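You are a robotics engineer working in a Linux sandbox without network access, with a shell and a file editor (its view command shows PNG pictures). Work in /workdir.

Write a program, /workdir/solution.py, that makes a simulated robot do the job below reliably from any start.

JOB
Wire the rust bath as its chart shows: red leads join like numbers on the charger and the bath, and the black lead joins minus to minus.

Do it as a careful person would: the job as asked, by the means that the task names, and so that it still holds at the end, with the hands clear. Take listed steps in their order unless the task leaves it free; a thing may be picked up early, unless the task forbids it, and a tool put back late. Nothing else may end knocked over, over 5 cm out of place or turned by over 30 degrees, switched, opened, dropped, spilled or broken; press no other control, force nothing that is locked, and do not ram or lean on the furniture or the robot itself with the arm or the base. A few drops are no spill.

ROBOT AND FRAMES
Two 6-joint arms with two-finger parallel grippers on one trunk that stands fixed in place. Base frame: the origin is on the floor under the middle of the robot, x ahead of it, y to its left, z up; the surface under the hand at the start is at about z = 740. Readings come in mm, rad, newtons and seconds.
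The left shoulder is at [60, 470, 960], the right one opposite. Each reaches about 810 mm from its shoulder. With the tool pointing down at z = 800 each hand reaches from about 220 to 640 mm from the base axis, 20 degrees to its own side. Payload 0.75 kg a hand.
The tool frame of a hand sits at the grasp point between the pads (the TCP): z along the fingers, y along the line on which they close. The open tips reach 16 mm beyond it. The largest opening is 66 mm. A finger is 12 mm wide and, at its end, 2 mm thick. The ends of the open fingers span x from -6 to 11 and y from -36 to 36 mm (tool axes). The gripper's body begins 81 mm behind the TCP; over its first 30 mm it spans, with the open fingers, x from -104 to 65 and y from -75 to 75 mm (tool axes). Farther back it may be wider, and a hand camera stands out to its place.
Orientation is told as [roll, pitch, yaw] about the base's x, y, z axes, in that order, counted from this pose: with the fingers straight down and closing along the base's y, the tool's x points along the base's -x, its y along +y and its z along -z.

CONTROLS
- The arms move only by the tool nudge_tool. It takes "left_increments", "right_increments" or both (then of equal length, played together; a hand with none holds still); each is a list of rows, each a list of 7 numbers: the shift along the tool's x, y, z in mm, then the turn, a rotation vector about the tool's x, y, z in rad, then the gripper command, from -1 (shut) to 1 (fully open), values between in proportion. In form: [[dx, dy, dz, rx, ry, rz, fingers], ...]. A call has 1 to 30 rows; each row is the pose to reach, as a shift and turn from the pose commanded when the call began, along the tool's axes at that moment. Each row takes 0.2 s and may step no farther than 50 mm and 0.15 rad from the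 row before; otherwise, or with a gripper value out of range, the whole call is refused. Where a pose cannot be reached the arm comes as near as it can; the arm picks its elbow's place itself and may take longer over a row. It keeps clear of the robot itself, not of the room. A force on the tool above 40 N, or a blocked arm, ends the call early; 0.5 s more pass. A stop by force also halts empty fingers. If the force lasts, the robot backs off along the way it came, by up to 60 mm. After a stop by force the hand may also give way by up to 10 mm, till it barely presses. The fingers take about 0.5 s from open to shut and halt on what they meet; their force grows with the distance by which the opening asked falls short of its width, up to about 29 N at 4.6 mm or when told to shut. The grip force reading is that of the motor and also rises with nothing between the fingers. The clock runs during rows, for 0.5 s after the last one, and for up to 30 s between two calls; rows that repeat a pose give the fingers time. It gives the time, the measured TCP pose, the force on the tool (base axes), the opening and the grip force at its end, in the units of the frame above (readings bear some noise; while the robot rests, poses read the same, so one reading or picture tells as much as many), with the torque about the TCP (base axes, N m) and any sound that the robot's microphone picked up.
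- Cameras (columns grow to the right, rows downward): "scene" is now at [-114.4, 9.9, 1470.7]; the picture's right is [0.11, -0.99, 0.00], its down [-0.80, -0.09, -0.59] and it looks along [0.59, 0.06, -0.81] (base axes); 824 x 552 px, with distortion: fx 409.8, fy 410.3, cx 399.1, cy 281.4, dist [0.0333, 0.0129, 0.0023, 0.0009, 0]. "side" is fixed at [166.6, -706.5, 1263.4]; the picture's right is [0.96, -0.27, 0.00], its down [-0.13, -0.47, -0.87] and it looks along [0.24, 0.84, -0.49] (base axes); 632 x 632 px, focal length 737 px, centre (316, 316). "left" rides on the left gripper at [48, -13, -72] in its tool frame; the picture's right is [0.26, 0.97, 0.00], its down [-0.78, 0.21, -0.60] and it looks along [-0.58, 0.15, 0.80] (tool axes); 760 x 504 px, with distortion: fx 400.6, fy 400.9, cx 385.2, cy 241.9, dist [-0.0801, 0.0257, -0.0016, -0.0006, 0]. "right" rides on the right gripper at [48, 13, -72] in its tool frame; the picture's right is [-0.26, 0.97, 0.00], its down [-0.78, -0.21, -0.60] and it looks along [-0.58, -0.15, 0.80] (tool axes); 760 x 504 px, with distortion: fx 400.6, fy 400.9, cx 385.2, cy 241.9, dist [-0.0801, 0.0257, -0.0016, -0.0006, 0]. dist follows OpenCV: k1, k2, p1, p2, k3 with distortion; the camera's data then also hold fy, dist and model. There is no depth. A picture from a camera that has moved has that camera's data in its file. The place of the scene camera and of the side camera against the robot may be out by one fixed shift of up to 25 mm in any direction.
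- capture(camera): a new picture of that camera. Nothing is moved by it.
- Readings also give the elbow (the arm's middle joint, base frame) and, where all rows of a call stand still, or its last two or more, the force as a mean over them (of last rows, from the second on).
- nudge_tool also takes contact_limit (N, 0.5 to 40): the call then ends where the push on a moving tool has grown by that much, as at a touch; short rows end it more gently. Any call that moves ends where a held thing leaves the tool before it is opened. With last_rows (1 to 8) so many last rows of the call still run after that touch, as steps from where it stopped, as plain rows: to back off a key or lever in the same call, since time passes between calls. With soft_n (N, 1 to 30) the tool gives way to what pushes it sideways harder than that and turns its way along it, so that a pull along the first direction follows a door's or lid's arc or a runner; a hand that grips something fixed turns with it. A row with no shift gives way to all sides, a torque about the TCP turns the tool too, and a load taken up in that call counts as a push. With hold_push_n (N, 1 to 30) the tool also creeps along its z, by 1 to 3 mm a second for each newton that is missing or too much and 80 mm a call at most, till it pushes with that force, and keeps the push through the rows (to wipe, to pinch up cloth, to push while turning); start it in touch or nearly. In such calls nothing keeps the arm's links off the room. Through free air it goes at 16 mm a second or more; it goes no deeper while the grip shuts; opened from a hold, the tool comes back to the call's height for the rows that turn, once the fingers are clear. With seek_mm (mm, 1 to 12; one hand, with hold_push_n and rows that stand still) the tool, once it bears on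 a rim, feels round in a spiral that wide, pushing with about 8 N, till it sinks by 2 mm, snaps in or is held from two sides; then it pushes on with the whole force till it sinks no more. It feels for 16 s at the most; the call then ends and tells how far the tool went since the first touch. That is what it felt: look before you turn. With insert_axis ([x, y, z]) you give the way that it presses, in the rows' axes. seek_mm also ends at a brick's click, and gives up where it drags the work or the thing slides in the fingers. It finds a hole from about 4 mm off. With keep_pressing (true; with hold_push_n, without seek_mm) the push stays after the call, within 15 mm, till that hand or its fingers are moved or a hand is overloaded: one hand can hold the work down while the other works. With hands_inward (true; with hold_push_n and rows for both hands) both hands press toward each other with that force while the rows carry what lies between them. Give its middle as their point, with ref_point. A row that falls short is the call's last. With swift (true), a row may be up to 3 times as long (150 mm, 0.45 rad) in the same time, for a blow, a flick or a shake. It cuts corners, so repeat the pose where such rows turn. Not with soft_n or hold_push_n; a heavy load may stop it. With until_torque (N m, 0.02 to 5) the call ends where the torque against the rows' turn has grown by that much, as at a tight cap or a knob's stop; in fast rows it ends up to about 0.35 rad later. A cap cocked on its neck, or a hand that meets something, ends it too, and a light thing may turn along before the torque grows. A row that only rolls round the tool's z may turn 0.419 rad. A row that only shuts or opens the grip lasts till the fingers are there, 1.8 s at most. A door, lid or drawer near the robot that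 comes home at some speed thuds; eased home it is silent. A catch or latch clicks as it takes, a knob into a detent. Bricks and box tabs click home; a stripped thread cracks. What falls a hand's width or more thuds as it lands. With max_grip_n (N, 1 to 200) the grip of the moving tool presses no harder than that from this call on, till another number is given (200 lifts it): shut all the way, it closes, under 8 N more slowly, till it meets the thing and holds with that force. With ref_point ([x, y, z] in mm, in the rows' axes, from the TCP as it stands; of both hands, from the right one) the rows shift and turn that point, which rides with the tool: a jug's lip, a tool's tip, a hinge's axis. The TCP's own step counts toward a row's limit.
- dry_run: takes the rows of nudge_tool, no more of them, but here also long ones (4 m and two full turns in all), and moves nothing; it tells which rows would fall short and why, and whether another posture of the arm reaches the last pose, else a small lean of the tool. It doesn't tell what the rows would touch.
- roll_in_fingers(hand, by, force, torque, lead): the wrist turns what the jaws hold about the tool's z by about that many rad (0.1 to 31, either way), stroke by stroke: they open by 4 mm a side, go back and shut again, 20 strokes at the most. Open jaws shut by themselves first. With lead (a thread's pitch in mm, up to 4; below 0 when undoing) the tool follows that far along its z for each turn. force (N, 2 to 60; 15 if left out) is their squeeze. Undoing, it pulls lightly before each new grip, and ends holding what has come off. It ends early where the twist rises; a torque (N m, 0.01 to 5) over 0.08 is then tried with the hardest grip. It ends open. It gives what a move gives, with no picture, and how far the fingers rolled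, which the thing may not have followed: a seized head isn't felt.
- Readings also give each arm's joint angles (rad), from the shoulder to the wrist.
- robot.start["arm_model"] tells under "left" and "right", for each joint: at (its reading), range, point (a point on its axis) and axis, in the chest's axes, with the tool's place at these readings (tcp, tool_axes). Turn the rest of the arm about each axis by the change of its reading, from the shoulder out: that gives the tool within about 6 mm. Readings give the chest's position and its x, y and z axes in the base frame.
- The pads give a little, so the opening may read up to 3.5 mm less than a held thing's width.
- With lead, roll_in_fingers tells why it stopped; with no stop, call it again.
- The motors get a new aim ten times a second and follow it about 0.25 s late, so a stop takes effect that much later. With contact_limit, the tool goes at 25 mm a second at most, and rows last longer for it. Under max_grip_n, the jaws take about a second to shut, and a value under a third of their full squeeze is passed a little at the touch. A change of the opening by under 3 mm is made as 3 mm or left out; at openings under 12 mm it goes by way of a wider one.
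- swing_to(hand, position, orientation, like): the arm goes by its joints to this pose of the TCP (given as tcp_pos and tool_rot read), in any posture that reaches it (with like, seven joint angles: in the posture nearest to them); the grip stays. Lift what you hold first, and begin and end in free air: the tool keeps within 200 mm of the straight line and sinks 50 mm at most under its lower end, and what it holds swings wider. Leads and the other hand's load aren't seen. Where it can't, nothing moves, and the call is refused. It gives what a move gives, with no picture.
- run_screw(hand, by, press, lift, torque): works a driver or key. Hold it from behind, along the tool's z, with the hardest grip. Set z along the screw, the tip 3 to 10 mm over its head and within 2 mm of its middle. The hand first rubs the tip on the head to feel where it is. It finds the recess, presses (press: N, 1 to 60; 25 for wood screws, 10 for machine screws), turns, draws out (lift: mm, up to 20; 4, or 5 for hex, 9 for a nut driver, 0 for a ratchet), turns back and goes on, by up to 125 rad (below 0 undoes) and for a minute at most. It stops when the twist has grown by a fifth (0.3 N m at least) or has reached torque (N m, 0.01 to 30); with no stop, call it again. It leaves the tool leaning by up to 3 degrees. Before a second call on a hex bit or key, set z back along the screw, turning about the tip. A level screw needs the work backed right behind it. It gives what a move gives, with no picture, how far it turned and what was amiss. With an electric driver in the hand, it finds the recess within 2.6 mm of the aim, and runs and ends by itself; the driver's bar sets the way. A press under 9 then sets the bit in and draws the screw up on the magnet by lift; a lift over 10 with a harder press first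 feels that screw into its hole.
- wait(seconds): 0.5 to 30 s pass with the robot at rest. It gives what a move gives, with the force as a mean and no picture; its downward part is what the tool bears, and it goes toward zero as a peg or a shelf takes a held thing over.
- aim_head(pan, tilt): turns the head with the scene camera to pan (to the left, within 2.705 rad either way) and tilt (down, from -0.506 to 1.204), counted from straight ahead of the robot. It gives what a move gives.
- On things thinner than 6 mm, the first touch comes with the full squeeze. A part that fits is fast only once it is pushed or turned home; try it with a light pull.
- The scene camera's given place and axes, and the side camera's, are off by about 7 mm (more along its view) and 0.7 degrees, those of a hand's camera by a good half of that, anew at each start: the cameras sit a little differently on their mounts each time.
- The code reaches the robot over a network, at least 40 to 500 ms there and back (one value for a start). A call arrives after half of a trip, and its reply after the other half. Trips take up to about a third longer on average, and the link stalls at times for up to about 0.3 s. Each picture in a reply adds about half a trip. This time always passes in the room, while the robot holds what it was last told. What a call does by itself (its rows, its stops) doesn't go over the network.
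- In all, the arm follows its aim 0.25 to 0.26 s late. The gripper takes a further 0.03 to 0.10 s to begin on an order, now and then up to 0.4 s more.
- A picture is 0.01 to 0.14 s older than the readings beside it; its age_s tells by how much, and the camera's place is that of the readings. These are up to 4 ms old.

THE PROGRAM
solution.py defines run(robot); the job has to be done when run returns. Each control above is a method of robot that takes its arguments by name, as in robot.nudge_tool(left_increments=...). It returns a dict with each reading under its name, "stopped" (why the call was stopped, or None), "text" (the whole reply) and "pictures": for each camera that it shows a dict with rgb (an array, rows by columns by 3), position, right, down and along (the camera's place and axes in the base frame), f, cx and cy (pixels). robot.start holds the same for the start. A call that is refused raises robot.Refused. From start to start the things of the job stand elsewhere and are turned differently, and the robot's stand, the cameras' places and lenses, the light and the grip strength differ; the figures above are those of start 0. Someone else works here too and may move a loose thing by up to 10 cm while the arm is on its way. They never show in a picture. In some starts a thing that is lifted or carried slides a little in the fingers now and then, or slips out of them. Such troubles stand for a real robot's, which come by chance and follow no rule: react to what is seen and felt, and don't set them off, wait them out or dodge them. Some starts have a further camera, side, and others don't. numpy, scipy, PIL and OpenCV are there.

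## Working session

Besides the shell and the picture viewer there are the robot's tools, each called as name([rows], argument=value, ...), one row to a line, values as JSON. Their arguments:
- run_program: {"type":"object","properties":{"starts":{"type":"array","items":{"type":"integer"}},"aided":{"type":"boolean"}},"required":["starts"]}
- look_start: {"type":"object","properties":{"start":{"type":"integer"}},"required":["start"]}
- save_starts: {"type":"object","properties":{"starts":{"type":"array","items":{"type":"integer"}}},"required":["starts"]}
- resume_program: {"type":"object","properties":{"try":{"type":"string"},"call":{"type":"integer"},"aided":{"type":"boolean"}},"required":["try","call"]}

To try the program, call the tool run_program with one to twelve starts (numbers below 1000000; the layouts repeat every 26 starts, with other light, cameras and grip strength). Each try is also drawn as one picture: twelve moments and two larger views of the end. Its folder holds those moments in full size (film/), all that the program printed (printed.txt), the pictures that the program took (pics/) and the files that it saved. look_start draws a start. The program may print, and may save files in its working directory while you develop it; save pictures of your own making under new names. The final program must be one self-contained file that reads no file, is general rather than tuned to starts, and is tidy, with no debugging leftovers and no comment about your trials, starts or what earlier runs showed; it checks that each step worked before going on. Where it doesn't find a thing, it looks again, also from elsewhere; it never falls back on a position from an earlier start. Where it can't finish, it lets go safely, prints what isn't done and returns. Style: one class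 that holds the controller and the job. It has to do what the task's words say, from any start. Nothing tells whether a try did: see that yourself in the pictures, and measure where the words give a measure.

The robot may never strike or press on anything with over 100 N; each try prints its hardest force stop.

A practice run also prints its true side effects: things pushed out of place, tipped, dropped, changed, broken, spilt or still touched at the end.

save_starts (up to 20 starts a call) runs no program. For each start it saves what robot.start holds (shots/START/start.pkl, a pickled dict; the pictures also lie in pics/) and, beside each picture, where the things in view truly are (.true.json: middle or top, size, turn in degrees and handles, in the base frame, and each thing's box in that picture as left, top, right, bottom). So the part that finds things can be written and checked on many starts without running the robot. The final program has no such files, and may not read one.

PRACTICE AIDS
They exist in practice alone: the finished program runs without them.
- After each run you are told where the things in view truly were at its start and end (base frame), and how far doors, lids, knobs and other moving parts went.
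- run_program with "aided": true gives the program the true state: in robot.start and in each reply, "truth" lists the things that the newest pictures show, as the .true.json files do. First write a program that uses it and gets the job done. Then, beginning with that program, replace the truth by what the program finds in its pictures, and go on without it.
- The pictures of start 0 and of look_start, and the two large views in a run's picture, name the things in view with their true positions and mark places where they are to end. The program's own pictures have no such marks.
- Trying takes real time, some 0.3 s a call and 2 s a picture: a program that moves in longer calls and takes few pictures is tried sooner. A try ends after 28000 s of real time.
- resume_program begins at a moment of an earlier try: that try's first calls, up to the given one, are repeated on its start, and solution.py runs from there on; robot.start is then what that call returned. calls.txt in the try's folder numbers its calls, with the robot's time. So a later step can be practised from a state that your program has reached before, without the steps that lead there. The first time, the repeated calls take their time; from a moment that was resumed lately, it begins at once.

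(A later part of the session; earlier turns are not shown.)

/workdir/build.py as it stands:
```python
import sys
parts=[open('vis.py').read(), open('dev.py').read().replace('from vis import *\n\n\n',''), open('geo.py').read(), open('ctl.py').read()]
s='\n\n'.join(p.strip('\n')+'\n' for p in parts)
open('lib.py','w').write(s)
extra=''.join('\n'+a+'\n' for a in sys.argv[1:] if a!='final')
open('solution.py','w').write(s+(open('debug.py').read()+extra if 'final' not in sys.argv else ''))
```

```bash
cd /workdir && sed -n 800,1000p ctl.py; cat geo.py
```

```text
    def find_hole(self, device, name, heading, drift):
        """Sets the pin on a socket and presses it in; after a miss it tries once more. Adds what it learns to drift."""
        hand = self.held.hand
        for again in (True, False):
            p, _ = self.alight(device, name, heading, 0, drift)
            drift += 0.5 * np.clip(self.pose(hand)[0] - p, -2.5, 2.5) * [1, 1, 0]
            depth = self.press(p[2])
            if depth > 3.5:
                return
            if again:
                self.sound(device, name, max(depth - 0.4, 0))

    def plug_in(self, device, name, heading):
        """From close before a socket, gets the held plug home in it."""
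        held, hand, drift = self.held, self.held.hand, np.zeros(3)
        for way in (1, -1, 1, -1):
            self.touch(device, name, heading)
            if held.hindered:
                self.sweep(device, name, heading, way)
                self.touch(device, name, heading)
            self.find_hole(device, name, heading, drift)
            if held.stands and not held.home and self.upright(device):
                self.shove()
            if held.home:
                return
            held.hindered |= held.stands is not None or way < 0
            self.pull_out()
            self.gauge(self.look(hand), anew=True)
        raise Mishap("the plug does not go home")

    def insert(self, device, name):
        held, hand = self.held, self.held.hand
        _, heading = self.best_heading(hand, device, name)
        try:
            self.approach(device, name, heading)
            self.plug_in(device, name, heading)
        except Mishap:
            if not held.home:
                self.failed[hand, device.name, name] += 1
                raise
            self.creep(hand, *self.pose(hand), free=False)
        self.held = None
        held.plug.socket, device.filled[name] = (device, name), held.plug
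        self.set_grip(hand, 26.)
        p, R = self.pose(hand)
        self.move(hand, p - 28 * level(heading) + 16 * UP, R)
        self.move(hand, p - 70 * level(heading) + 90 * UP, R)

    # ---------------------------------------------------------------- the job

    def free_places(self, plug, anchor):
        """Spots and directions on the table where a plug may be laid, with their costs, the best first; anchor is the socket
        of the lead's other end."""
        busy = np.maximum(cord_map(self.scene, RED), cord_map(self.scene, DARK)) > 0.7
        busy &= box_distance(CELLS, plug.p - 4 * plug.axis, heading_of(plug.axis), [40, 16, 99]) > 0
        gap = CELL * cv2.distanceTransform((~busy).astype(np.uint8), cv2.DIST_L2, 5)
        solid = np.min([box_distance(CELLS, device.p, device.heading, [*device.half, 200]) for device in self.devices], 0)
        spots = CELLS[::3, ::3][(self.table & (gap > 5) & (solid > 14))[::3, ::3]] * [1, 1, 0] + LYING * UP
        spots = spots[self.open_table(self.scene.p, spots, 14)]
        index, heading = grid(np.arange(len(spots)), np.radians(np.arange(0, 360, 12)))
        spots, axes = spots[index], np.c_[np.cos(heading), np.sin(heading), 0 * heading]
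        cost = np.linalg.norm(spots - plug.p, axis=1) / 250 + 0.7 * (1 - axes @ plug.axis)
        for s, t, need in ((-20, 0, 7), (-10, 0, 11), (0, 0, 11), (10, 0, 11), (20, 0, 5), (28, 0, 5), (2, 16, 7), (2, -16, 7)):
            cells = cell_of(spots + s * axes + t * np.cross(UP, axes))
            cost += 0.6 * np.maximum(1 - gap[cells] / need, 0) + 9 * (solid[cells] < need + 2)
        rear = spots - 24 * axes
        for p, axis in plug.laid:
            cost += 0.7 * np.exp(-np.linalg.norm(spots - p, axis=1) / 30 - 2 * (1 - axes @ axis))
        if anchor is not None:
            span = np.linalg.norm((rear - anchor)[:, :2], axis=1)
            cost += np.maximum(span - SLACK, 0) / 50 + 9 * (span > SLACK + 70)
        if plug.mate.socket is None:
            cost += np.maximum(np.linalg.norm(rear - plug.mate.p, axis=1) - (CORD - 30), 0) / 70
        return [(spots[i], axes[i], cost[i]) for i in np.argsort(cost)[:6000]]

    def better_place(self, plug, taker, ways, anchor=None):
        """One of the hands in ways (each with its best grasp), and a place to which it can move a plug so that the hand
        named taker, if any, can take it for plugging, even if the cord turns it somewhat."""
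        best = (np.inf,)
        for p, axis, cost in self.free_places(plug, self.socket(*plug.mate.socket) if plug.mate.socket else anchor):
            if cost > best[0]:
                break
            for hand, (own, (slant, _, flip)) in ways.items():
                merit = self.grasp_merit(hand, plug, p, axis, (slant, 0, flip)) if own > 0 else 0
                if taker and merit > 0.2:
                    merit = min(merit + 0.3, max(self.sure_merit(taker, plug, p, axis, slant, 0.4) for slant in (UPRIGHT, 1.25)))
                if merit > 0.2:
                    best = min(best, (cost + 1.5 * (1 - merit) + 1 - own, hand, p, axis), key=lambda way: way[0])
        if len(best) == 1:
            raise Mishap("there is no way to move the plug to a better place")
        return best[1:]

    def graspable(self, plug):
        return max(self.best_grasp(hand, plug, False)[0] for hand in SIDES) > 0.05

    def shift(self, plug, taker, anchor=None):
        if not self.graspable(plug):
            return self.rake(plug)
        hand, p, axis = self.better_place(plug, taker, {hand: self.best_grasp(hand, plug, False) for hand in SIDES}, anchor)
        self.take(hand, plug, False)
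        self.lay(p, axis, 12)

    def put_back(self):
        """After a mishap, lays down the plug that a hand still holds."""
        held, hand = self.held, self.held.hand
        start, R = self.pose(hand)
        if start[2] < 940:
            self.pull_out()
            self.move(hand, np.r_[start[:2] - 30 * unit(start[:2] - self.shoulder[hand][:2]), min(start[2] + 90, 970)], R)
        self.lay(*self.better_place(held.plug, hand, {hand: (1, held.style)})[1:], 28)

    def way(self, plug, device, name):
        """The cost of putting a plug into a socket, the hand that does it, and whether it can take the plug as it lies."""
        ways = []
        for hand in SIDES:
            reach = self.best_heading(hand, device, name)[0]
            take = self.best_grasp(hand, plug, True)[0]
            cost = 2 * (1 - reach) + 50 * (reach <= 0.1) + 1.5 * self.failed[hand, device.name, name]
            ways.append((cost + (1 - take if take > 0.15 else 3), hand, take > 0.15))
        return min(ways)

    def whole_leads(self, name):
        """The plugs of the known leads that are not yet spoken for and have the colour for these sockets."""
        return [plug for plug in self.plugs if plug.colour == (DARK if name == "minus" else RED)
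                and plug.mate and not any(end is plug or end is plug.mate for end in self.leads.values())]

    def choose_plug(self, device, name):
        """The plug for a socket. Like-named sockets get the farthest loose lead of their colour, and each its nearer end."""
        if name not in self.leads:
            if not self.whole_leads(name):
                self.search(np.array([200, self.devices[0].p[1] + 130, LYING]), lambda: self.whole_leads(name))
            self.leads[name] = max(self.whole_leads(name), key=lambda plug: plug.p[0] + plug.mate.p[0])
        ends = [plug for plug in (self.leads[name], self.leads[name].mate) if plug.socket is None]
        return max(ends, key=lambda plug: plug.p[1] if device is self.devices[0] else -plug.p[1])

    def dragged_well(self, plug, socket):
        """Whether a plug stays clear of the devices when its other end drags it toward a socket."""
        away = (plug.p - socket) * [1, 1, 0]
        pull = np.linalg.norm(away) - TRAIL
        return pull < 25 or all(box_distance(plug.p - pull * unit(away), device.p, device.heading, [*device.half, 200]) > 27 for device in self.devices)

    def advance(self, device, name):
        """Takes the next step toward filling a socket: plugs its plug in, or lays one end of its lead ready."""
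        plug = self.choose_plug(device, name)
        if not plug.seen:
            plug.stirred = True
            self.search(plug.p, lambda: plug.seen)
        mate, socket = plug.mate, self.socket(device, name)
        _, hand, ready = self.way(plug, device, name)
        if not ready:
            self.shift(plug, hand)
        elif mate.seen and len(mate.tried + mate.laid) < 2 and not self.dragged_well(mate, socket):
            self.shift(mate, self.way(mate, self.devices[device is self.devices[0]], name)[1], socket)
        else:
            self.take(hand, plug, True)
            self.trim()
            self.insert(device, name)

    def recover(self):
        """Leaves both hands empty."""
        for _ in range(2):
            try:
                if self.held:
                    self.put_back()
            except Mishap as mishap:
                print(mishap)
        self.held = None
        for hand in SIDES:
            if self.grip[hand] < 20:
                try:
                    self.set_grip(hand, 30.)
                except Mishap as mishap:
                    print(mishap)

    def empty_sockets(self):
        return [(device, name) for device, names in zip(self.devices, (self.CHARGER_ORDER, self.BATH_ORDER)) for name in names
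                if name not in device.filled]

    def run(self):
        steps = Counter()
        while steps["mishaps"] < 40:
            try:
                self.survey()
                due = [(device, name) for device, name in self.empty_sockets() if steps[device.name, name] < 14]
                if not due:
                    break
                device, name = due[0]
                steps[device.name, name] += 1
                self.advance(device, name)
            except Mishap as mishap:
                print(f"mishap: {mishap}")
                steps["mishaps"] += 1
                self.recover()
        empty = ", ".join(f"{name} of the {device.name}" for device, name in self.empty_sockets())
        print(f"not wired: {empty}" if empty else "all five leads are plugged in")


def run(robot):
    Wiring(robot).run()
SIDES = {"left": 1, "right": -1}
STRAIGHT_DOWN = np.diag([-1., 1., -1.])
TABLE = 740.
LYING = TABLE + 7.5
CORD = 490.
SLACK = 350.
TRAIL = 385.
UPRIGHT = np.pi / 2
CORNER = np.array([8.3, 0, 15])
JOINTS = (0, 1, 3, 4, 5, 6)
PLAY = np.radians([0.16, 0.8, 0.34, 0.05, 0.2, 0.05])
STIFFNESS = 1000 * np.array([150., 230, 260, 57, 87, 10])


def tool_axes(heading, lean=0., roll=0.):
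    """A tool that faces heading, with its fingers leaning that way and rolled about that direction."""
    return Rotation.from_euler("ZXY", [heading, roll, -lean]).as_matrix() @ STRAIGHT_DOWN


def level(heading):
    return np.array([np.cos(heading), np.sin(heading), 0.])


def heading_of(v):
    return np.arctan2(v[1], v[0])


def wrapped(angle):
    return (angle + np.pi) % (2 * np.pi) - np.pi


def aligning(a, b):
    """The least turn that takes the direction a to b."""
    return turn(unit(np.cross(a, b)) * np.arccos(np.clip(a @ b, -1, 1)))


def gripper_points(hand, width):
    """Points on the hull of the gripper in tool axes, and which of them lie on the fingers."""
    fingers = [(x, side * (width / 2 + 2 + 0.3 * (16 - z)), z) for side in (1, -1) for z in (15, 5, -8, -22, -36, -50, -62)
               for x in (min(8 + 0.3 * (16 - z), 28), max(-2 - 0.39 * (16 - z), -28))]
    body = np.vstack([np.stack(grid(*part), 1) for part in (
        ((-20, 0, 20), np.linspace(-75, 75, 13), [-73]), ((-32, 32), np.linspace(-75, 75, 7), [-100]),
        ((45, 65), np.array((-10, 0, 10)) - 16 * SIDES[hand], (-73, -93)),
        ((-65, -106), (-21, 0, 21), [-105]), ([-118], (-21, 0, 21), [-133]), ((-35, 35), (-35, 0, 35), (-140, -180, -220)))])
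    return np.vstack([fingers, body]), np.arange(len(fingers) + len(body)) < len(fingers)


def box_distance(points, centre, heading, half):
    d = np.abs((points - centre) @ turn(UP * heading)) - half
    return np.linalg.norm(np.maximum(d, 0), axis=-1) + np.minimum(d.max(-1), 0)


def twist_between(start, goal):
    return np.r_[goal[0] - start[0], turn_of(goal[1] @ start[1].T)]


def fit_held(view, p, axis, colour, search=False):
    """Fits a plug between the fingers, in tool axes: about the given pose, or after a search all round it."""
    across = np.array([0., 1, 0])
    away = np.cross(axis, across)
    if search:
        along, deep, pitch = grid(np.arange(-12, 13.), np.arange(-8, 9, 2.), np.arange(-.5, .51, .1))
        shifts, turns = p + along[:, None] * axis + deep[:, None] * away, turn(pitch[:, None] * across)
        best = edge_support(view, placed(plug_outline(view.p, p, axis, colour), -p, np.eye(3)), shifts, turns, 3.).argmax()
        p, axis = shifts[best], turns[best] @ axis
        away = unit(np.cross(axis, across))

    def pose(x):
        return p + x[0] * axis + x[1] * away + x[2] * across, turn(x[3] * across + x[4] * away) @ axis

    spread, reaches = ([4, 3, .5, .1, .02], [6, 3, 2, 2]) if search else ([.5, .2, .3, .003, .005], [3, 2])
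    fit = fit_outline(view, lambda x: plug_outline(view.p, *pose(x), colour), spread, reaches)
    p, axis = pose(fit.x)
    ends = fit.good[ENDS].mean()
    return Bag(p=p, axis=axis, fit=fit, ends=ends, match=(ends + fit.good.sum() / max(fit.shown.sum(), 30)) / 2)
```

```bash
cd /workdir && python3 build.py 'LIMIT=7' && cat ev.py | head -60 && python3 ev.py 033 | cut -c1-600
```

```text
import sys,glob,re
n=int(sys.argv[2]) if len(sys.argv)>2 else 25; a=int(sys.argv[3]) if len(sys.argv)>3 else 0
for d in sorted(glob.glob('runs/'+sys.argv[1]+'*')):
    print('==',d); out=[]; call=0; cur=''; last=''
    for l in open(d+'/log.txt'):
        m=re.match(r' *#(\d+)',l)
        if m: call=int(m.group(1))
        t=l.strip()
        if t.startswith('advance'):
            if cur: out.append(cur)
            cur='#%d %s:'%(call,t[8:]); last=''
        elif re.match(r'(take|insert|lay|search|shove|pull_out|put_back|rake|sweep)\b',t):
            w=t.split(); 
            cur+=' '+(('T' if t.endswith('True') else 'pick')+w[1][0]+re.sub(r'[. ]+',' ',t[t.index('plug')+4:t.index(']')+1]).replace(' ]',']').replace('[ ','[') if w[0]=='take' else 'I'+w[1][0]+w[2]+'#%d'%call if w[0]=='insert' else w[0])
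        elif t.startswith('press'): cur+=' p'
        elif 'heard: snap' in t: cur+=' SNAP'
        elif t.startswith('gap'): last='gap'
        elif last=='gap' and t.startswith('#') and 'true' in t: cur+=' z'+t.split(']')[0].split(',')[-1].strip()[:3]
        elif last=='gap' and t.startswith('= '): last=''
        elif t.startswith('!!') and t!=last: cur+=' !!#%d '%call+t[3:48]; last=t
        elif t.startswith('the plug is out'): cur+=' OUT:'+t[19:]
        elif t.startswith(('Traceback','not wired','all five')): cur+=' '+t
    out.append(cur); print('\n'.join(out[a:a+n]))
== runs/033_start0
#4 charger minus: TlK[304 262] Icminus#19 p SNAP z831
#56 charger 4: TlR[415 321] Ic4#94 p SNAP z832
#132 charger 3: TlR[340 283] Ic3#169 p SNAP z831
#207 charger 2: TlR[257 314] Ic2#243 p SNAP z831
#280 charger 1: TlR[221 286] Ic1#313 p SNAP z831
#352 bath 2: TrR[285 -164] Ib2#387 p SNAP z857
#431 bath 1: TrR[268 -122] Ib1#451 p pull_out sweep p p SNAP z858
#566 bath minus: TrK[310 -261] Ibminus#600 p SNAP z857
#640 bath 3: TrR[346 -208] Ib3#672 p SNAP z857
#711 bath 4: rake
#730 bath 4: TrR[347 -212] Ib4#762 p p SNAP z857 all five leads are plugged in
== runs/033_start1
#4 charger minus: TlK[398 398] Icminus#40 p SNAP z831
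#75 charger 4: TlR[475 395] Ic4#109 p p SNAP z831
#159 charger 3: TlR[432 395] Ic3#193 p shove SNAP z832
#245 charger 2: TlR[362 365] Ic2#261 p SNAP z831
#300 charger 1: TlR[315 363] Ic1#316 p SNAP z831
#356 bath 2: TlR[390 -71] Ib2#390 sweep p shove pull_out sweep p !!#524 the plug does not sit well in the fingers put_back pull_out lay
#550 bath 2: TlR[379 80] Ib2#567 sweep p p SNAP z857
#642 bath 1: TlR[362 1] Ib1#678 sweep p SNAP z857
#738 bath minus: TrK[392 -113] Ibminus#772 p SNAP z858
#809 bath 3: TrR[428 -110] Ib3#842 p SNAP z857
#880 bath 4: pickrR[460 -106] lay
#912 bath 4: TrR[400 -79] Ib4#961 p SNAP z857 all five leads are plugged in
== runs/033_start11
#4 charger minus: TlK[353 297] Icminus#39 p SNAP z831
#79 charger 4: TlR[429 320] Ic4#110 p SNAP z831
#149 charger 3: TlR[386 294] Ic3#183 p shove SNAP z832
#237 charger 2: TlR[320 291] Ic2#273 p SNAP z831
#310 charger 1: TlR[289 267] Ic1#326 p SNAP z832
#364 bath 2: TrR[337 -157] Ib2#397 sweep p SNAP z857
#455 bath 1: TrR[329 -108] Ib1#492 p SNAP z857
#537 bath minus: TrK[361 -226] Ibminus#576 p SNAP z857
#615 bath 3: TrR[377 -206] Ib3#647 p p pull_out sweep p SNAP z857
#747 bath 4: pickrR[426 -210] lay
#780 bath 4: TrR[356 -196] Ib4#816 p SNAP z857 all five leads are plugged in
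== runs/033_start12
#4 charger minus: TlK[307 234] Icminus#39 p p pull_out p p SNAP z831
#125 charger 4: TlR[377 232] Ic4#158 p SNAP z831
#198 charger 3: TlR[341 232] Ic3#230 p SNAP z831
#268 charger 2: TlR[275 229] Ic2#285 p p pull_out p SNAP z831
#358 charger 1: TlR[227 236] Ic1#393 p SNAP z831
#430 bath 2: TrR[314 -193] Ib2#469 sweep p SNAP z857
#531 bath 1: TrR[284 -158] Ib1#551 !!#552 the plug slipped out of the fingers
#556 bath 1: TrR[281 -209] Ib1#572 p SNAP z857
#613 bath minus: TrK[300 -313] Ibminus#648 p SNAP z857
#681 bath 3: TrR[336 -283] Ib3#699 p SNAP z857
#743 bath 4: rake
#768 bath 4: TrR[345 -281] Ib4#808 p SNAP z858 all five leads are plugged in
== runs/033_start15
#4 charger minus: TlK[333 296] Icminus#35 p SNAP z831
#74 charger 4: TlR[468 335] Ic4#108 p SNAP z831
#147 charger 3: TlR[364 304] Ic3#179 p p SNAP z831
#226 charger 2: TlR[296 310] Ic2#245 p SNAP z831
#284 charger 1: TlR[255 287] Ic1#317 p SNAP z832
#361 bath 2: TrR[323 -162] Ib2#401 sweep p SNAP z857
#465 bath 1: TrR[295 -125] Ib1#486 p p pull_out p p pull_out sweep p shove pull_out sweep p SNAP z857
#715 bath minus: TrK[334 -279] Ibminus#753 p SNAP z857
#793 bath 3: TrR[366 -213] !!#844 the plug does not take its place in the finge put_back pull_out lay
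#866 bath 3: TrR[278 -177] !!#918 the plug does not take its place in the finge put_back pull_out lay
#946 bath 3: TrR[359 -88] Ib3#985 !!#1003 the right hand does not see the bath put_back pull_out lay
#1032 bath 3: TrR[340 -84] !!#1089 the plug does not take its place in the finge put_back pull_out lay
#1111 bath 3: TrR[373 -155] Ib3#1168 p SNAP z857
#1221 bath 4: rake
#1245 bath 4: TrR[357 -193] Ib4#1284 p p pull_out p shove SNAP z857 all five leads are plugged in
== runs/033_start17
#4 charger minus: TlK[437 311] Icminus#39 p SNAP z831
#79 charger 4: TlR[502 280] Ic4#113 p SNAP z831
#148 charger 3: TlR[470 308] Ic3#181 p SNAP z831
#216 charger 2: TlR[404 298] Ic2#232 p shove pull_out sweep p SNAP z831
#343 charger 1: TlR[339 300] Ic1#360 p SNAP z831
#401 bath 2: pickrR[427 -128] lay
#432 bath 2: TlR[349 -52] Ib2#448 sweep p SNAP z857
#512 bath 1: TlR[399 -59] Ib1#549 p SNAP z857
#591 bath minus: TrK[422 -231] Ibminus#628 sweep p SNAP z857
#701 bath 3: TrR[458 -195] Ib3#740 p SNAP z857
#782 bath 4: TrR[545 -222] Ib4#821 p SNAP z857 all five leads are plugged in
== runs/033_start20
#4 charger minus: TlK[378 388] Icminus#22 p SNAP z832
#66 charger 4: TlR[489 413] Ic4#101 p shove pull_out sweep p shove SNAP z831
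#228 charger 3: pickrR[443 -129] lay
#257 charger 3: TlR[434 459] Ic3#295 p SNAP z831
#338 charger 2: TlR[336 423] Ic2#354 p SNAP z831
#389 charger 1: TlR[281 437] Ic1#426 p SNAP z831
#462 bath 2: TlR[353 -16] Ib2#483 sweep p SNAP z857
#548 bath 1: TlR[355 30] Ib1#567 p SNAP z857
#608 bath minus: TrK[392 -89] !!#650 the plug does not take its place in the finge put_back pull_out lay
#675 bath minus: TrK[389 -76] !!#722 the plug does not take its place in the finge put_back pull_out lay
#745 bath minus: TlK[425 -66] Ibminus#780 sweep p SNAP z857
#843 bath 3: TrR[318 -90] Ib3#876 sweep p SNAP z857
#942 bath 4: TrR[512 -129] Ib4#974 p p SNAP z857 all five leads are plugged in
== runs/033_start22
#4 charger minus: TlK[350 248] !!#56 the plug does not take its place in the finge put_back pull_out lay
#84 charger minus: TlK[365 268] !!#95 the left arm was stopped: stopped in row 2 (l
#99 charger minus: TlK[365 268] !!#113 the left arm was stopped: stopped in row 3 (l
#117 charger minus: TlK[367 265] Icminus#134 sweep p p pull_out sweep p p pull_out sweep p SNAP z831
#316 charger 4: search picklR[428 242] lay
#352 charger 4: TlR[331 192] Ic4#367 p p pull_out p SNAP z831
#451 charger 3: TlR[388 243] !!#502 the plug does not take its place in the finge put_back pull_out lay
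#522 charger 3: TlR[340 179] !!#541 the plug slipped out of the fingers
#545 charger 3: TlR[338 183] !!#600 the plug does not take its place in the finge put_back pull_out lay
#626 charger 3: TlR[344 178] !!#680 the plug does not take its place in the finge put_back pull_out lay
#709 charger 3: TlR[369 154] !!#765 the plug does not take its place in the finge
== runs/033_start3
#4 charger minus: TlK[395 338] Icminus#35 p SNAP z831
#75 charger 4: picklR[461 342] lay
#110 charger 4: TlR[384 300] Ic4#144 p SNAP z831
#184 charger 3: TlR[428 334] Ic3#215 p SNAP z832
#253 charger 2: TlR[360 332] Ic2#272 p SNAP z831
#314 charger 1: TlR[326 333] Ic1#334 p shove pull_out sweep p SNAP z832
#459 bath 2: TrR[371 -121] Ib2#494 sweep p SNAP z858
#556 bath 1: TlR[338 -65] Ib1#574 p shove !!#613 the left arm fell short put_back pull_out !!#620 the plug slipped out of the fingers
#624 bath 1: rake !!#624 the plug is out of the hands' reach
#625 bath 1: rake !!#625 the plug is out of the hands' reach
#626 bath 1: rake !!#626 the plug is out of the hands' reach
#627 bath 1: rake !!#627 the plug is out of the hands' reach
#628 bath 1: rake !!#628 the plug is out of the hands' reach
#629 bath 1: rake !!#629 the plug is out of the hands' reach
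#630 bath 1: rake !!#630 the plug is out of the hands' reach
== runs/033_start6
#4 charger minus: TlK[350 240] Icminus#41 p SNAP z831
#78 charger 4: TlR[465 232] Ic4#113 p SNAP z831
#152 charger 3: TlR[384 237] Ic3#169 p p SNAP z831
#212 charger 2: TlR[304 227] Ic2#228 p SNAP z831
#270 charger 1: TlR[270 254] Ic1#305 p SNAP z831
#342 bath 2: TrR[354 -203] Ib2#391 p p pull_out !!#453 the plug does not sit well in the fingers put_back pull_out !!#461 the right arm was stopped: stopped in row 3 ( put_back pull_out !!#466 the right arm was stopped: stopped in row 13 
#470 bath 2: TlR[555 115] !!#473 the plug is not where it was
#475 bath 2: TlR[555 153] !!#478 the plug is not where it was
#481 bath 2: picklR[556 192] !!#485 the plug is not where it was
#489 bath 2: search !!#532 a plug is nowhere to be seen
#534 bath 2: picklR[556 192] !!#538 the plug is not where it was
#542 bath 2: picklR[555 153] !!#546 the plug is not where it was
#550 bath 2: picklR[555 115] !!#554 the plug is not where it was
== runs/033_start7
#4 charger minus: TlK[376 322] Icminus#19 p SNAP z831
#60 charger 4: TlR[500 374] Ic4#96 !!#99 the plug does not sit well in the fingers put_back lay
#118 charger 4: TlR[359 272] !!#170 the plug does not take its place in the finge put_back pull_out lay
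#197 charger 4: TlR[326 391] !!#249 the plug does not take its place in the finge put_back pull_out lay
#276 charger 4: TlR[324 400] Ic4#332 p SNAP z831
#372 charger 3: TlR[409 333] Ic3#401 p p pull_out p pull_out sweep p shove SNAP z831
#544 charger 2: TlR[340 329] Ic2#560 p pull_out p shove SNAP z832
#647 charger 1: TlR[307 346] Ic1#665 sweep p SNAP z831
#725 bath 2: TlR[380 -103] Ib2#761 sweep p SNAP z857
#824 bath 1: TlR[362 -52] Ib1#844 sweep !!#890 the plug has turned in the fingers put_back pull_out lay
#915 bath 1: TlR[328 -32] Ib1#932 p p SNAP z857
#987 bath minus: TrK[372 -204] Ibminus#1004 p shove SNAP z858
#1055 bath 3: TrR[408 -150] Ib3#1088 p SNAP z857
#1126 bath 4: rake
#1149 bath 4: picklR[408 28] lay
#1175 bath 4: picklR[392 24] lay
#1205 bath 4: TrR[325 7] !!#1236 the plug slipped out of the fingers
#1240 bath 4: TrR[335 -78] Ib4#1278 p SNAP z857 all five leads are plugged in
== runs/033_start9
#4 charger minus: TlK[383 305] Icminus#39 p SNAP z831
#77 charger 4: TlR[450 308] Ic4#109 p SNAP z831
#149 charger 3: TlR[416 301] Ic3#179 p SNAP z831
#219 charger 2: TlR[349 303] Ic2#237 p SNAP z831
#281 charger 1: TlR[314 332] Ic1#298 p SNAP z831
#334 bath 2: TrR[360 -157] Ib2#372 sweep p SNAP z858
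#439 bath 1: TrR[336 -101] Ib1#481 p SNAP z857
#519 bath minus: TrK[366 -259] !!#568 the plug does not take its place in the finge put_back pull_out lay
#595 bath minus: TrK[363 -190] !!#648 the plug does not take its place in the finge put_back pull_out lay
#676 bath minus: TrK[349 -212] !!#725 the plug does not take its place in the finge put_back pull_out lay
#752 bath minus: search TrK[248 -93] !!#808 the plug does not take its place in the finge put_back pull_out lay
#831 bath minus: TrK[298 -208] !!#875 the plug does not take its place in the finge put_back pull_out lay
#900 bath minus: TrK[336 -228] !!#949 the plug does not take its place in the finge put_back pull_out lay
#970 bath minus: search !!#1014 a plug is nowhere to be seen
#1016 bath minus: rake !!#1016 the plug is out of the hands' reach
```

```bash
cd /workdir && cat debug.py; cat lg.sh; cat ov.py; cat sc.py; cat ld.py; ls; ls tries | tail -30
```

```text
# ======== development only ========
import time as _time, pickle as _pickle, traceback as _tb
from PIL import Image as _Image, ImageDraw as _Draw
np.set_printoptions(precision=1, suppress=True, linewidth=250)
_log = open("log.txt", "w"); _views = []; _S = Bag(depth=0, n=0, truth=None, w=None)
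def L(*a): _log.write(" " * _S.depth + " ".join(str(x) for x in a) + "\n"); _log.flush()
def _s(v):
    if isinstance(v, Bag):
        if hasattr(v, "name"): return v.name
        if hasattr(v, "rgb"): return "view"
        if hasattr(v, "colour"): return "plug%s%s" % ("RGK"[v.colour], v.p[:2].round())
        return "bag"
    if isinstance(v, np.ndarray):
        if v.shape == (3, 3): return "R" + str(np.degrees(Rotation.from_matrix(v @ STRAIGHT_DOWN).as_euler("ZXY")).round())
        return str(v.round(2))
    if isinstance(v, (tuple, list)): return "(" + ",".join(_s(x) for x in v[:8]) + ")"
    if isinstance(v, float): return "%.2f" % v
    return str(v)
def _flush():
    while _views:
        n, v, fits = _views.pop()
        im = _Image.fromarray((255 * (v.rgb / 255.) ** .8).astype(np.uint8)); d = _Draw.Draw(im)
        for f in fits:
            for p, g, s in zip(f.px, f.good, f.shown):
                if s: d.rectangle([p[0] - .5, p[1] - .5, p[0] + .5, p[1] + .5], fill=(0, 255, 0) if g > .4 else (255, 0, 255))
        im.save("o%03d.jpg" % n, quality=88)
def _rec(name, pick):
    f = globals()[name]
    def g(view, *a, **k):
        r = f(view, *a, **k)
        if _views: _views[-1][2].extend(pick(r))
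        if name == "find_device" and len(a) > 7:
            with open("fits.pkl", "ab") as o: _pickle.dump(dict(n=_S.n, pic=_S.pic, p=view.p, R=view.R, tcp=view.tcp, hidden=np.packbits(view.hidden), dev=a[0].name, filled={n: p.colour for n, p in a[0].filled.items()}, args=a[1:], found=(r.p, r.R, r.score, r.discs)), o)
        if name == "find_device": L("  dev", a[0].name, r.p, np.degrees(turn_of(r.R @ a[2].T)), "d", r.p - a[1], "score %.2f" % r.score, [int(x) for x in r.discs.values()])
        if name == "fit_held": L("  held", "search" in k, "%.2f %.2f" % (2 * r.match - r.ends, r.ends), r.p, "slant %.1f" % np.degrees(np.arctan2(r.axis[0], r.axis[2])))
        if name == "lying_plugs": L("  plugs", " ".join("%s%s%d/%d" % ("RGK"[p.colour], p.p.round().astype(int), p.paint * 100, p.edges * 100) for p in r if p.edges > .4))
        return r
    globals()[name] = g
_rec("find_device", lambda r: [r.fit]); _rec("lying_plugs", lambda r: [p.fit for p in r if p.edges > .45]); _rec("fit_held", lambda r: [r.fit])
_mv = make_view
def make_view(pic):
    _flush(); v = _mv(pic); _views.append((_S.n, v, [])); return v
class _Robot:
    def __init__(s, r): s.r = r; s.start = r.start; s.Refused = r.Refused
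    def __getattr__(s, name):
        def f(**k):
            r = getattr(s.r, name)(**k); _S.n += 1
            if name == "capture":
                T = r.get("truth"); o = ""; pic = r["pictures"][k["camera"]]
                if k["camera"] == "scene": _S.scene = dict(pic, rgb=cv2.imencode(".png", pic["rgb"])[1])
                else: _S.pic = {a: b for a, b in pic.items() if a != "rgb"}
                if T and k["camera"] != "scene":
                    p = _S.w.pose(k["camera"])[0]; P = [t for t in T if "plug" in t["name"]]
                    if P: t = min(P, key=lambda t: np.linalg.norm(t["centre"] - p)); o = "true %s tilt %s yaw %s" % (t["centre"], t["tilt"], t["yaw"])
                L("  #%d pic" % _S.n, k["camera"], o)
            elif name == "nudge_tool":
                h = "left" if "left_increments" in k else "right"; opt = {a: b for a, b in k.items() if "incr" not in a and a != "insert_axis"}
                extra = [l.replace("the commanded pose is now the measured one", "RB").replace(" tool went since the first touch", "").replace("the force on the tool changed", "touch")[:110] for l in r["text"].split("\n") if l and not l.startswith(("left_", "right_", "time", "chest", "head ", "left joints allow", "right joints allow"))]
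                L("  #%d t%.0f" % (_S.n, r["time_s"]), h[0], len(k[h + "_increments"]), _S.goal, "->", np.array(r[h + "_tcp_pos"]), "F", np.array(r[h + "_force"]).round(), "w", r[h + "_grip_width"], opt or "", extra or "")
            return r
        return f
def _state(w):
    ix = lambda p: next((i for i, q in enumerate(w.plugs) if q is p), None)
    return dict(devices=[(d.p, d.heading, d.seen_by, {n: ix(p) for n, p in d.filled.items()}) for d in w.devices], offset=w.offset, table=w.table, mount=w.mount,
                plugs=[dict(vars(p), mate=ix(p.mate), socket=p.socket and (p.socket[0].name == "bath", p.socket[1])) for p in w.plugs], leads={n: ix(p) for n, p in w.leads.items()},
                pic=_S.scene, last={k: v for k, v in w.last.items() if k not in ("pictures", "truth")})
def _trace(name):
    f = getattr(Wiring, name)
    def g(self, *a, **k):
        if name == "advance": _pickle.dump(_state(self), open("s%04d.pkl" % _S.n, "wb"))
        _S.w = self; L(name, *map(_s, a)); _S.depth += 1
        try:
            r = f(self, *a, **k)
            if name == "sound": L("= sounded", self.held.p, "hindered" * bool(self.held.hindered))
            elif name == "survey": L("= stands", " ".join("%s%s" % (d.name[0], n) for d in self.devices for n in d.filled), "loose", [_s(p) + "?" * (not p.seen) for p in self.plugs if not p.socket])
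            elif r is not None: L("=", _s(r))
            if name == "take": L("mount", [(m.p - m.told_p, round(m.quality, 2)) for m in self.mount.values()], "offset", list(self.offset.values()))
            return r
        except Mishap as m:
            L("!!", m); raise
        finally: _S.depth -= 1
    setattr(Wiring, name, g)
for _n in "advance survey choose_plug take lay insert shift spot sound lower recover press search rake shove pull_out put_back sweep trim approach sight close_on upright touch".split():
    if hasattr(Wiring, _n): _trace(_n)
def _goal(name):
    f = getattr(Wiring, name)
    def g(self, hand, p, R, *a, **k):
        _S.goal = "%s%s%s" % (name[0], p, " F%d" % k["push"] if k.get("push") else ""); r = f(self, hand, p, R, *a, **k); _S.goal = ""; return r
    setattr(Wiring, name, g)
_S.goal = ""; _goal("move"); _goal("creep")
_print = print; LIMIT = 4; _S.mishaps = 0
class _Enough(Exception): pass
def print(*a):
    L(*a)
    if str(a[0]).startswith("mishap: "):
        _S.mishaps += 1
        if _S.mishaps > LIMIT: raise _Enough()
    if str(a[0]).startswith(("not wired", "all five")): _print(*a, "mishaps", _S.mishaps)
_sg = Wiring.set_grip
def _set_grip(self, hand, width, force=200.):
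    if width == 26. and "truth" in self.robot.start: L("gap"); self.look(hand); L("= 0 ")
    _sg(self, hand, width, force)
Wiring.set_grip = _set_grip
def run(robot):
    try: Wiring(_Robot(robot)).run()
    except _Enough: _print("gave up")
    except Exception: L(_tb.format_exc()); _print(_tb.format_exc()[-300:])
    _flush()
#!/bin/bash
# lg.sh run from to [width]
awk -v a=$2 -v b=$3 '{ if (match($0,/^ *#[0-9]+/)) { s=substr($0,RSTART,RLENGTH); sub(/ *#/,"",s); n=s+0 } if (n>=a && n<=b) print }' /workdir/runs/$1*/log.txt | sed 's/^ *//; s/  */ /g; s/\[ /[/g; s/ \]/]/g' | cut -c1-${4:-170}
import sys,glob
from montage import *
d=glob.glob('runs/'+sys.argv[1]+'*')[0]; n=[int(a) for a in sys.argv[2].split(',')]
box=eval(sys.argv[3]) if len(sys.argv)>3 else (130,0,630,330); cols=int(sys.argv[4]) if len(sys.argv)>4 else min(len(n),3)
montage([d+'/o%03d.jpg'%k for k in n],'v/a.png',cols,crop=box,labels=n,w=int(sys.argv[5]) if len(sys.argv)>5 else None)
import sys,glob,pickle,cv2
from lib import *
# sc.py run_start:n,n ... -> v/a.png ; crops of the scene at state dumps
ims=[]; K=float(sys.argv[1]); cols=int(sys.argv[2])
for a in sys.argv[3:]:
    r,ns=a.split(':'); d=glob.glob('runs/'+r.replace('_','_start'))[0]
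    for n in (ns.split(',') if ns else [f[-8:-4] for f in sorted(glob.glob(d+'/s0*.pkl')+glob.glob(d+'/s1*.pkl'))]):
        s=pickle.load(open(d+'/s%04d.pkl'%int(n),'rb')); rgb=cv2.imdecode(s['pic']['rgb'],1)
        v=make_view(dict(s['pic'],rgb=rgb)); c=project(v,(s['devices'][0][0]+s['devices'][1][0])/2-[50,0,20]).astype(int)+100
        im=cv2.resize(np.pad(rgb,((100,100),(100,100),(0,0)))[c[1]-65:c[1]+125,c[0]-160:c[0]+160],None,fx=K,fy=K,interpolation=cv2.INTER_CUBIC)
        cv2.putText(im,'%s #%d'%(r,int(n)),(4,14),0,.5,(255,255,0),1); ims.append(im)
while len(ims)%cols: ims.append(0*ims[0])
cv2.imwrite('v/a.png',np.vstack([np.hstack(ims[i:i+cols]) for i in range(0,len(ims),cols)])[...,::-1])
from lib import *
import pickle,glob
np.set_printoptions(precision=1,suppress=True,linewidth=200)
def load(run,n):
    d=glob.glob('runs/'+run.replace('_','_start'))[0]; s=pickle.load(open(d+'/s%04d.pkl'%n,'rb'))
    w=Wiring(Bag(start=pickle.load(open('shots/0/start.pkl','rb')))); w.last=s['last']; w.offset=s['offset']; w.table=s['table']; w.mount=s['mount']
    w.scene=make_view(dict(s['pic'],rgb=cv2.imdecode(s['pic']['rgb'],1))); w.plugs=[Bag(**p) for p in s['plugs']]
    for p in w.plugs:
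        p.mate=None if p.mate is None else w.plugs[p.mate]; p.socket=p.socket and (w.devices[p.socket[0]],p.socket[1])
    for dv,(p,h,sb,f) in zip(w.devices,s['devices']): dv.p,dv.heading,dv.seen_by,dv.filled=p,h,sb,{k:w.plugs[i] for k,i in f.items()}
    w.leads={k:w.plugs[i] for k,i in s['leads'].items()}
    return w
def states(run): return sorted(int(f[-8:-4]) for f in glob.glob(glob.glob('runs/'+run.replace('_','_start'))[0]+'/s[0-9]*.pkl'))
a0.txt
a1.txt
an1.py
an2.py
an3.py
an4.py
an5.py
an6.py
appr.pkl
base.py
build.py
cal_f.py
camlib.py
chk.py
cov.pkl
ctl.py
ctl_v1.py
ctl_v2.py
ctl_v3.py
ctl_v4.py
ctl_v5.py
ctl_v6.py
ctl_v7.py
dbg.py
debug.py
dev.py
dev_v7.py
devfits.pkl
dr.py
ds.py
e1.py
e10.py
e11.py
e2.py
e3.py
e4.py
e5.py
e6.py
e7.py
e8.py
e9.py
ed1.py
ed2.py
ed3.py
ed4.py
ed5.py
ed6.py
ed7.py
ed8.py
edit.py
ev.py
geo.py
geo_v7.py
ins.py
kin.py
layouts.pkl
ld.py
lg.sh
lib.py
montage.py
mounts.pkl
ov.py
pics
pr.py
pr2.py
prep.py
pushes.py
rep.py
runs
sc.py
sh.py
shots
showrun.py
solution.py
stands.pkl
start0
t0.py
t1.py
t10.py
t11.py
t12.py
t13.py
t14.py
t15.py
t16.py
t17.py
t18.py
t19.py
t2.py
t20.py
t21.py
t22.py
t23.py
t24.py
t25.py
t3.py
t4.py
t5.py
t6.py
t7.py
t8.py
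t9.py
tk.py
tr.py
v
vis.py
vis_v7.py
worlds.pkl
x0.py
x1.py
x2.py
x3.py
x4.py
xb.shls: cannot access 'tries': No such file or directory
```

```bash
cd /workdir && ./lg.sh 033_start3 574 624 210
```

```text
#574 pic left true [321.0, -50.0, 811.0] tilt 89 yaw 161.0
held False 0.80 0.94 [2.6 0. 10.7] slant 48.4
held True 0.87 1.00 [2.4 0.3 11.1] slant 48.8
mount [(array([1.8, 3.8, 7.8]), np.float64(0.99)), (array([6.1, -2.5, -2.5]), np.float64(0.96))] offset [array([-31.1, 5.1, -0.]), array([-16.5, 3.1, -0.])]
trim
insert bath 1
approach bath 1 0.12
#575 t910 l 13 m[427.4 55.1 950.7] -> [426.1 56.2 949.5] F [4. -7. 1.] w 13.6 
#576 t912 l 5 c[467.4 55.1 960.7] -> [465.4 52.9 967.4] F [-5. 7. -2.] w 13.6 
sight left bath 1 110
#577 pic left true [459.0, 49.0, 953.0] tilt 31 yaw 145.0
held False 0.62 0.46 [2.3 0.2 11.] slant 48.7
held True 0.57 0.44 [4.1 -0. 10.4] slant 45.6
dev bath [552.7 -18.7 843.5] [5.7 -1.8 -0.1] d [16.9 16.1 -4.2] score 0.43 [0, 3, 7, 0, 30]
dev bath [553. -19.3 842.9] [6. -1.5 -1.2] d [17.1 15.5 -11.8] score 0.73 [0, 9, 30, 0, 30]
= True
#578 t914 l 3 m[558.5 60.8 923.6] -> [558.5 61.3 925.5] F [-3. 4. -0.] w 13.6 
sight left bath 1 18 30
#579 pic left true [556.0, 62.0, 908.0] tilt 14 yaw 149.0
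held False 0.49 0.42 [2.4 0.2 11.] slant 48.7
held True 0.50 0.47 [2.2 0.3 11.7] slant 40.2
dev bath [551.2 -32.5 855.] [-0.3 1.8 1.1] d [-0.2 -2.3 6.2] score 0.47 [25, 0, 0, 0, 0]
= True
#580 t916 l 3 m[574.1 56.9 906.8] -> [578.9 57.5 909.1] F [-0. -1. 2.] w 13.6 
#581 t918 l 3 c[574.1 56.9 906.8] -> [573.8 57.7 895.7] F [5. -6. -2.] w 13.6 
#582 t919 l 2 c[574.1 56.9 906.8] -> [572.8 56.3 905.5] F [0. 0. -2.] w 13.6 
sight left bath 1 6 15
#583 pic left true [573.0, 60.0, 888.0] tilt 3 yaw 150.0
held False 0.68 0.82 [2.4 0.3 11.] slant 48.8
dev bath [552.9 -34.2 853.9] [0.1 -0.2 0.1] d [1.3 -2.3 -0.3] score 0.52 [24, 0, 0, 0, 0]
= True
touch bath 1 0.12
#584 t922 l 4 c[595. 55.4 902.7] -> [595.7 55.8 915.3] F [-7. 7. -0.] w 13.6 
#585 t923 l 2 c[595. 55.4 902.7] -> [596.2 54.7 903.7] F [-6. 7. 1.] w 13.6 
lower left [595. 55.4 893.7] R[7. 7. -49.] 2
#586 t924 l 3 c[595. 55.4 899.7] -> [594.4 57.1 898.3] F [6. -6. 1.] w 13.6 
#587 t926 l 3 c[595. 55.4 897.2] -> [594.9 53.8 899.5] F [-2. 2. 2.] w 13.6 
#588 t927 l 2 c[595. 55.4 894.7] -> [594.6 54.8 895.] F [1. -2. 2.] w 13.6 
#589 t928 l 2 c[595. 55.4 892.2] -> [595.1 55.1 891.8] F [-4. 4. 0.] w 13.6 
#590 t930 l 3 c[595. 55.4 889.7] -> [595.4 55. 891.8] F [-5. 4. 0.] w 13.6 
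#591 t931 l 2 c[595. 55.4 887.2] -> [595.8 54.7 893.1] F [-3. 4. -0.] w 13.6 
= -0.64
#592 t933 l 5 c[595.8 54.7 893.1] F3 -> [595.4 55.2 891.7] F [-0. 2. 5.] w 13.6 
#593 t934 l 2 c[595.8 54.7 891.7] F3 -> [595.4 55.2 891.7] F [-1. -0. 7.] w 13.6 
sound bath 1
sight left bath 1 2 6
#594 pic left true [595.0, 59.0, 873.0] tilt 2 yaw 151.0
held False 0.65 0.81 [2.4 0.3 11.] slant 48.8
dev bath [552.4 -34.2 853.7] [0.1 -0. -0.] d [-0.1 0.1 -0.5] score 0.36 [15, 0, 0, 0, 0]
dev bath [553.6 -34.4 853.] [-0.1 -0.6 0.3] d [1.1 -0.1 -1.2] score 0.42 [15, 0, 0, 0, 0]
dev bath [552.3 -34.2 853.7] [-0.3 -0.5 -0.1] d [-0.2 0.1 -3.3] score 0.36 [14, 0, 0, 0, 0]
dev bath [553.6 -34.4 853.] [-0.1 -0.6 0.2] d [1.1 -0.1 1.6] score 0.42 [15, 0, 0, 0, 0]
= True
= sounded [3. 0. 8.6] 
#595 t937 l 4 c[595.4 55.2 900.7] -> [592.9 54.7 891.3] F [-0. 0. -1.] w 13.6 
#596 t938 l 3 c[598.4 49.7 900.7] -> [601.9 49.9 902.8] F [0. -1. -0.] w 13.6 
#597 t940 l 3 c[598.4 49.7 900.7] -> [596.9 51.4 894.1] F [-1. 2. -3.] w 13.6 
#598 t941 l 3 c[598.4 49.7 900.7] -> [596.5 49.4 896.8] F [-4. 4. -1.] w 13.6 
#599 t943 l 2 c[598.4 49.7 900.7] -> [597.7 49.4 900.8] F [-2. 2. -1.] w 13.6 
lower left [598.4 49.7 891.7] R[7. 6. -50.] 2
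#600 t944 l 2 c[598.4 49.7 897.7] -> [601.5 46.3 910.] F [-0. -0. -0.] w 13.6 
#601 t946 l 4 c[598.4 49.7 895.2] -> [597.8 50.5 897.6] F [4. -5. 1.] w 13.6 
#602 t947 l 3 c[598.4 49.7 892.7] -> [599.8 49.1 896.1] F [-5. 6. 0.] w 13.6 
#603 t949 l 3 c[598.4 49.7 890.2] -> [599.3 47.7 895.3] F [-1. 2. -0.] w 13.6 
#604 t950 l 2 c[598.4 49.7 887.7] -> [598.7 47.9 896.1] F [2. -4. 3.] w 13.6 
#605 t951 l 2 c[598.4 49.7 885.2] -> [599.5 49.5 889.7] F [-3. 4. 4.] w 13.6 
= -1.97
press 891.67
#606 t953 l 4 c[599.5 49.5 889.7] F5 -> [600.5 49.3 886.6] F [-1. 0. 5.] w 13.6 
#607 t955 l 7 c[599.2 49.9 886.6] F5 -> [599.8 46.5 895.] F [7. -9. 7.] w 13.6 
#608 t957 l 6 c[600.5 45.3 895.] F7 -> [596.1 51.4 860.6] F [-2. 3. 0.] w 13.6 
#609 t959 l 2 c[596.1 51.4 860.6] -> [599.4 43.5 888.4] F [5. -6. 9.] w 13.6 
= 31.07
upright bath
#610 pic left true [596.0, 49.0, 873.0] tilt 1 yaw 146.0
held False 0.57 0.46 [2.9 0.2 8.4] slant 48.8
held True 0.68 0.57 [1.6 0.2 11.5] slant 52.9
= True
shove
#611 t961 l 3 -> [598.3 46. 885.2] F [1. -1. 6.] w 21.3 {'max_grip_n': 200.0} 
#612 t963 l 5 c[602.5 47.8 907.4] -> [604.9 41.4 931.9] F [-2. 2. -0.] w 21.3 
#613 t965 l 4 c[602.5 47.8 907.4] -> [598.6 56.5 852.4] F [3. -3. -2.] w 21.7 
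!! the left arm fell short
!! the left arm fell short
!! the left arm fell short
mishap: the left arm fell short
recover
put_back
pull_out
#614 t966 l 3 -> [601.1 54.6 871.4] F [4. -4. 3.] w 21.7 {'max_grip_n': 200.0} 
#615 t968 l 4 c[596.8 47.4 883.] -> [596.5 44.5 894.1] F [8. -6. 3.] w 21.7 
#616 t970 l 3 c[596.8 47.4 883.] -> [595.3 48.6 883.3] F [-3. 3. 1.] w 21.3 
#617 t971 l 2 c[596.8 47.4 883.] -> [599.3 45.3 889.4] F [-0. 2. 2.] w 21.3 
#618 t972 l 3 c[596.8 47.4 883.] -> [595.4 51. 874.1] F [2. -2. -1.] w 21.7 
#619 t974 l 3 c[596.8 47.4 883.] -> [596.9 46.1 883.6] F [-5. 6. 0.] w 21.3 
#620 t976 l 3 -> [597.5 46.6 884.4] F [-4. 6. 1.] w 0.0 {'max_grip_n': 200.0} 
!! the plug slipped out of the fingers
!! the plug slipped out of the fingers
the plug slipped out of the fingers
#621 t977 l 3 -> [596.6 45.2 885.8] F [-5. 7. 1.] w 30.1 {'max_grip_n': 200.0} 
survey
#622 t979 l 3 m[573.1 63.8 950.] -> [571.6 66.2 924.4] F [4. -5. -0.] w 30.1 
#623 t982 l 11 m[300. 430. 1030.] -> [301.4 428.9 1041.3] F [3. -0. 1.] w 66.1 
#624 pic scene 
dev charger [551.3 207.8 819.3] [-0.1 -0. -0.7] d [-0.5 -1.3 -0.] score 0.62 [16, 17, 17, 12, 4]
dev bath [572.1 -43.7 847.8] [0. -0.2 -2.4] d [5.2 -3.8 0.1] score 0.77 [25, 6, 25, 26, 25]
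plugs K[404 -195 747]49/94 R[419 -174 747]58/86 R[460 -172 747]56/84 K[603 77 747]33/59 R[572 85 747]24/61 K[571 -546 748]23/49 R[601 98 748]27/42 K[413 -101 748]20/42 R[537 100 748]19/41
plugs R[538 287 828]39/65 R[538 173 827]36/65 R[539 211 828]33/65 R[538 249 828]36/52
= stands cminus c4 c3 c2 c1 b2 loose ['plugR[572. 85.]', 'plugK[404. -195.]', 'plugR[460. -172.]', 'plugR[419. -174.]']
advance bath 1
choose_plug bath 1
= plugR[572. 85.]
shift plugR[572. 85.] left
rake plugR[572. 85.]
!! the plug is out of the hands' reach
!! the plug is out of the hands' reach
!! the plug is out of the hands' reach
mishap: the plug is out of the hands' reach
recover
survey
```

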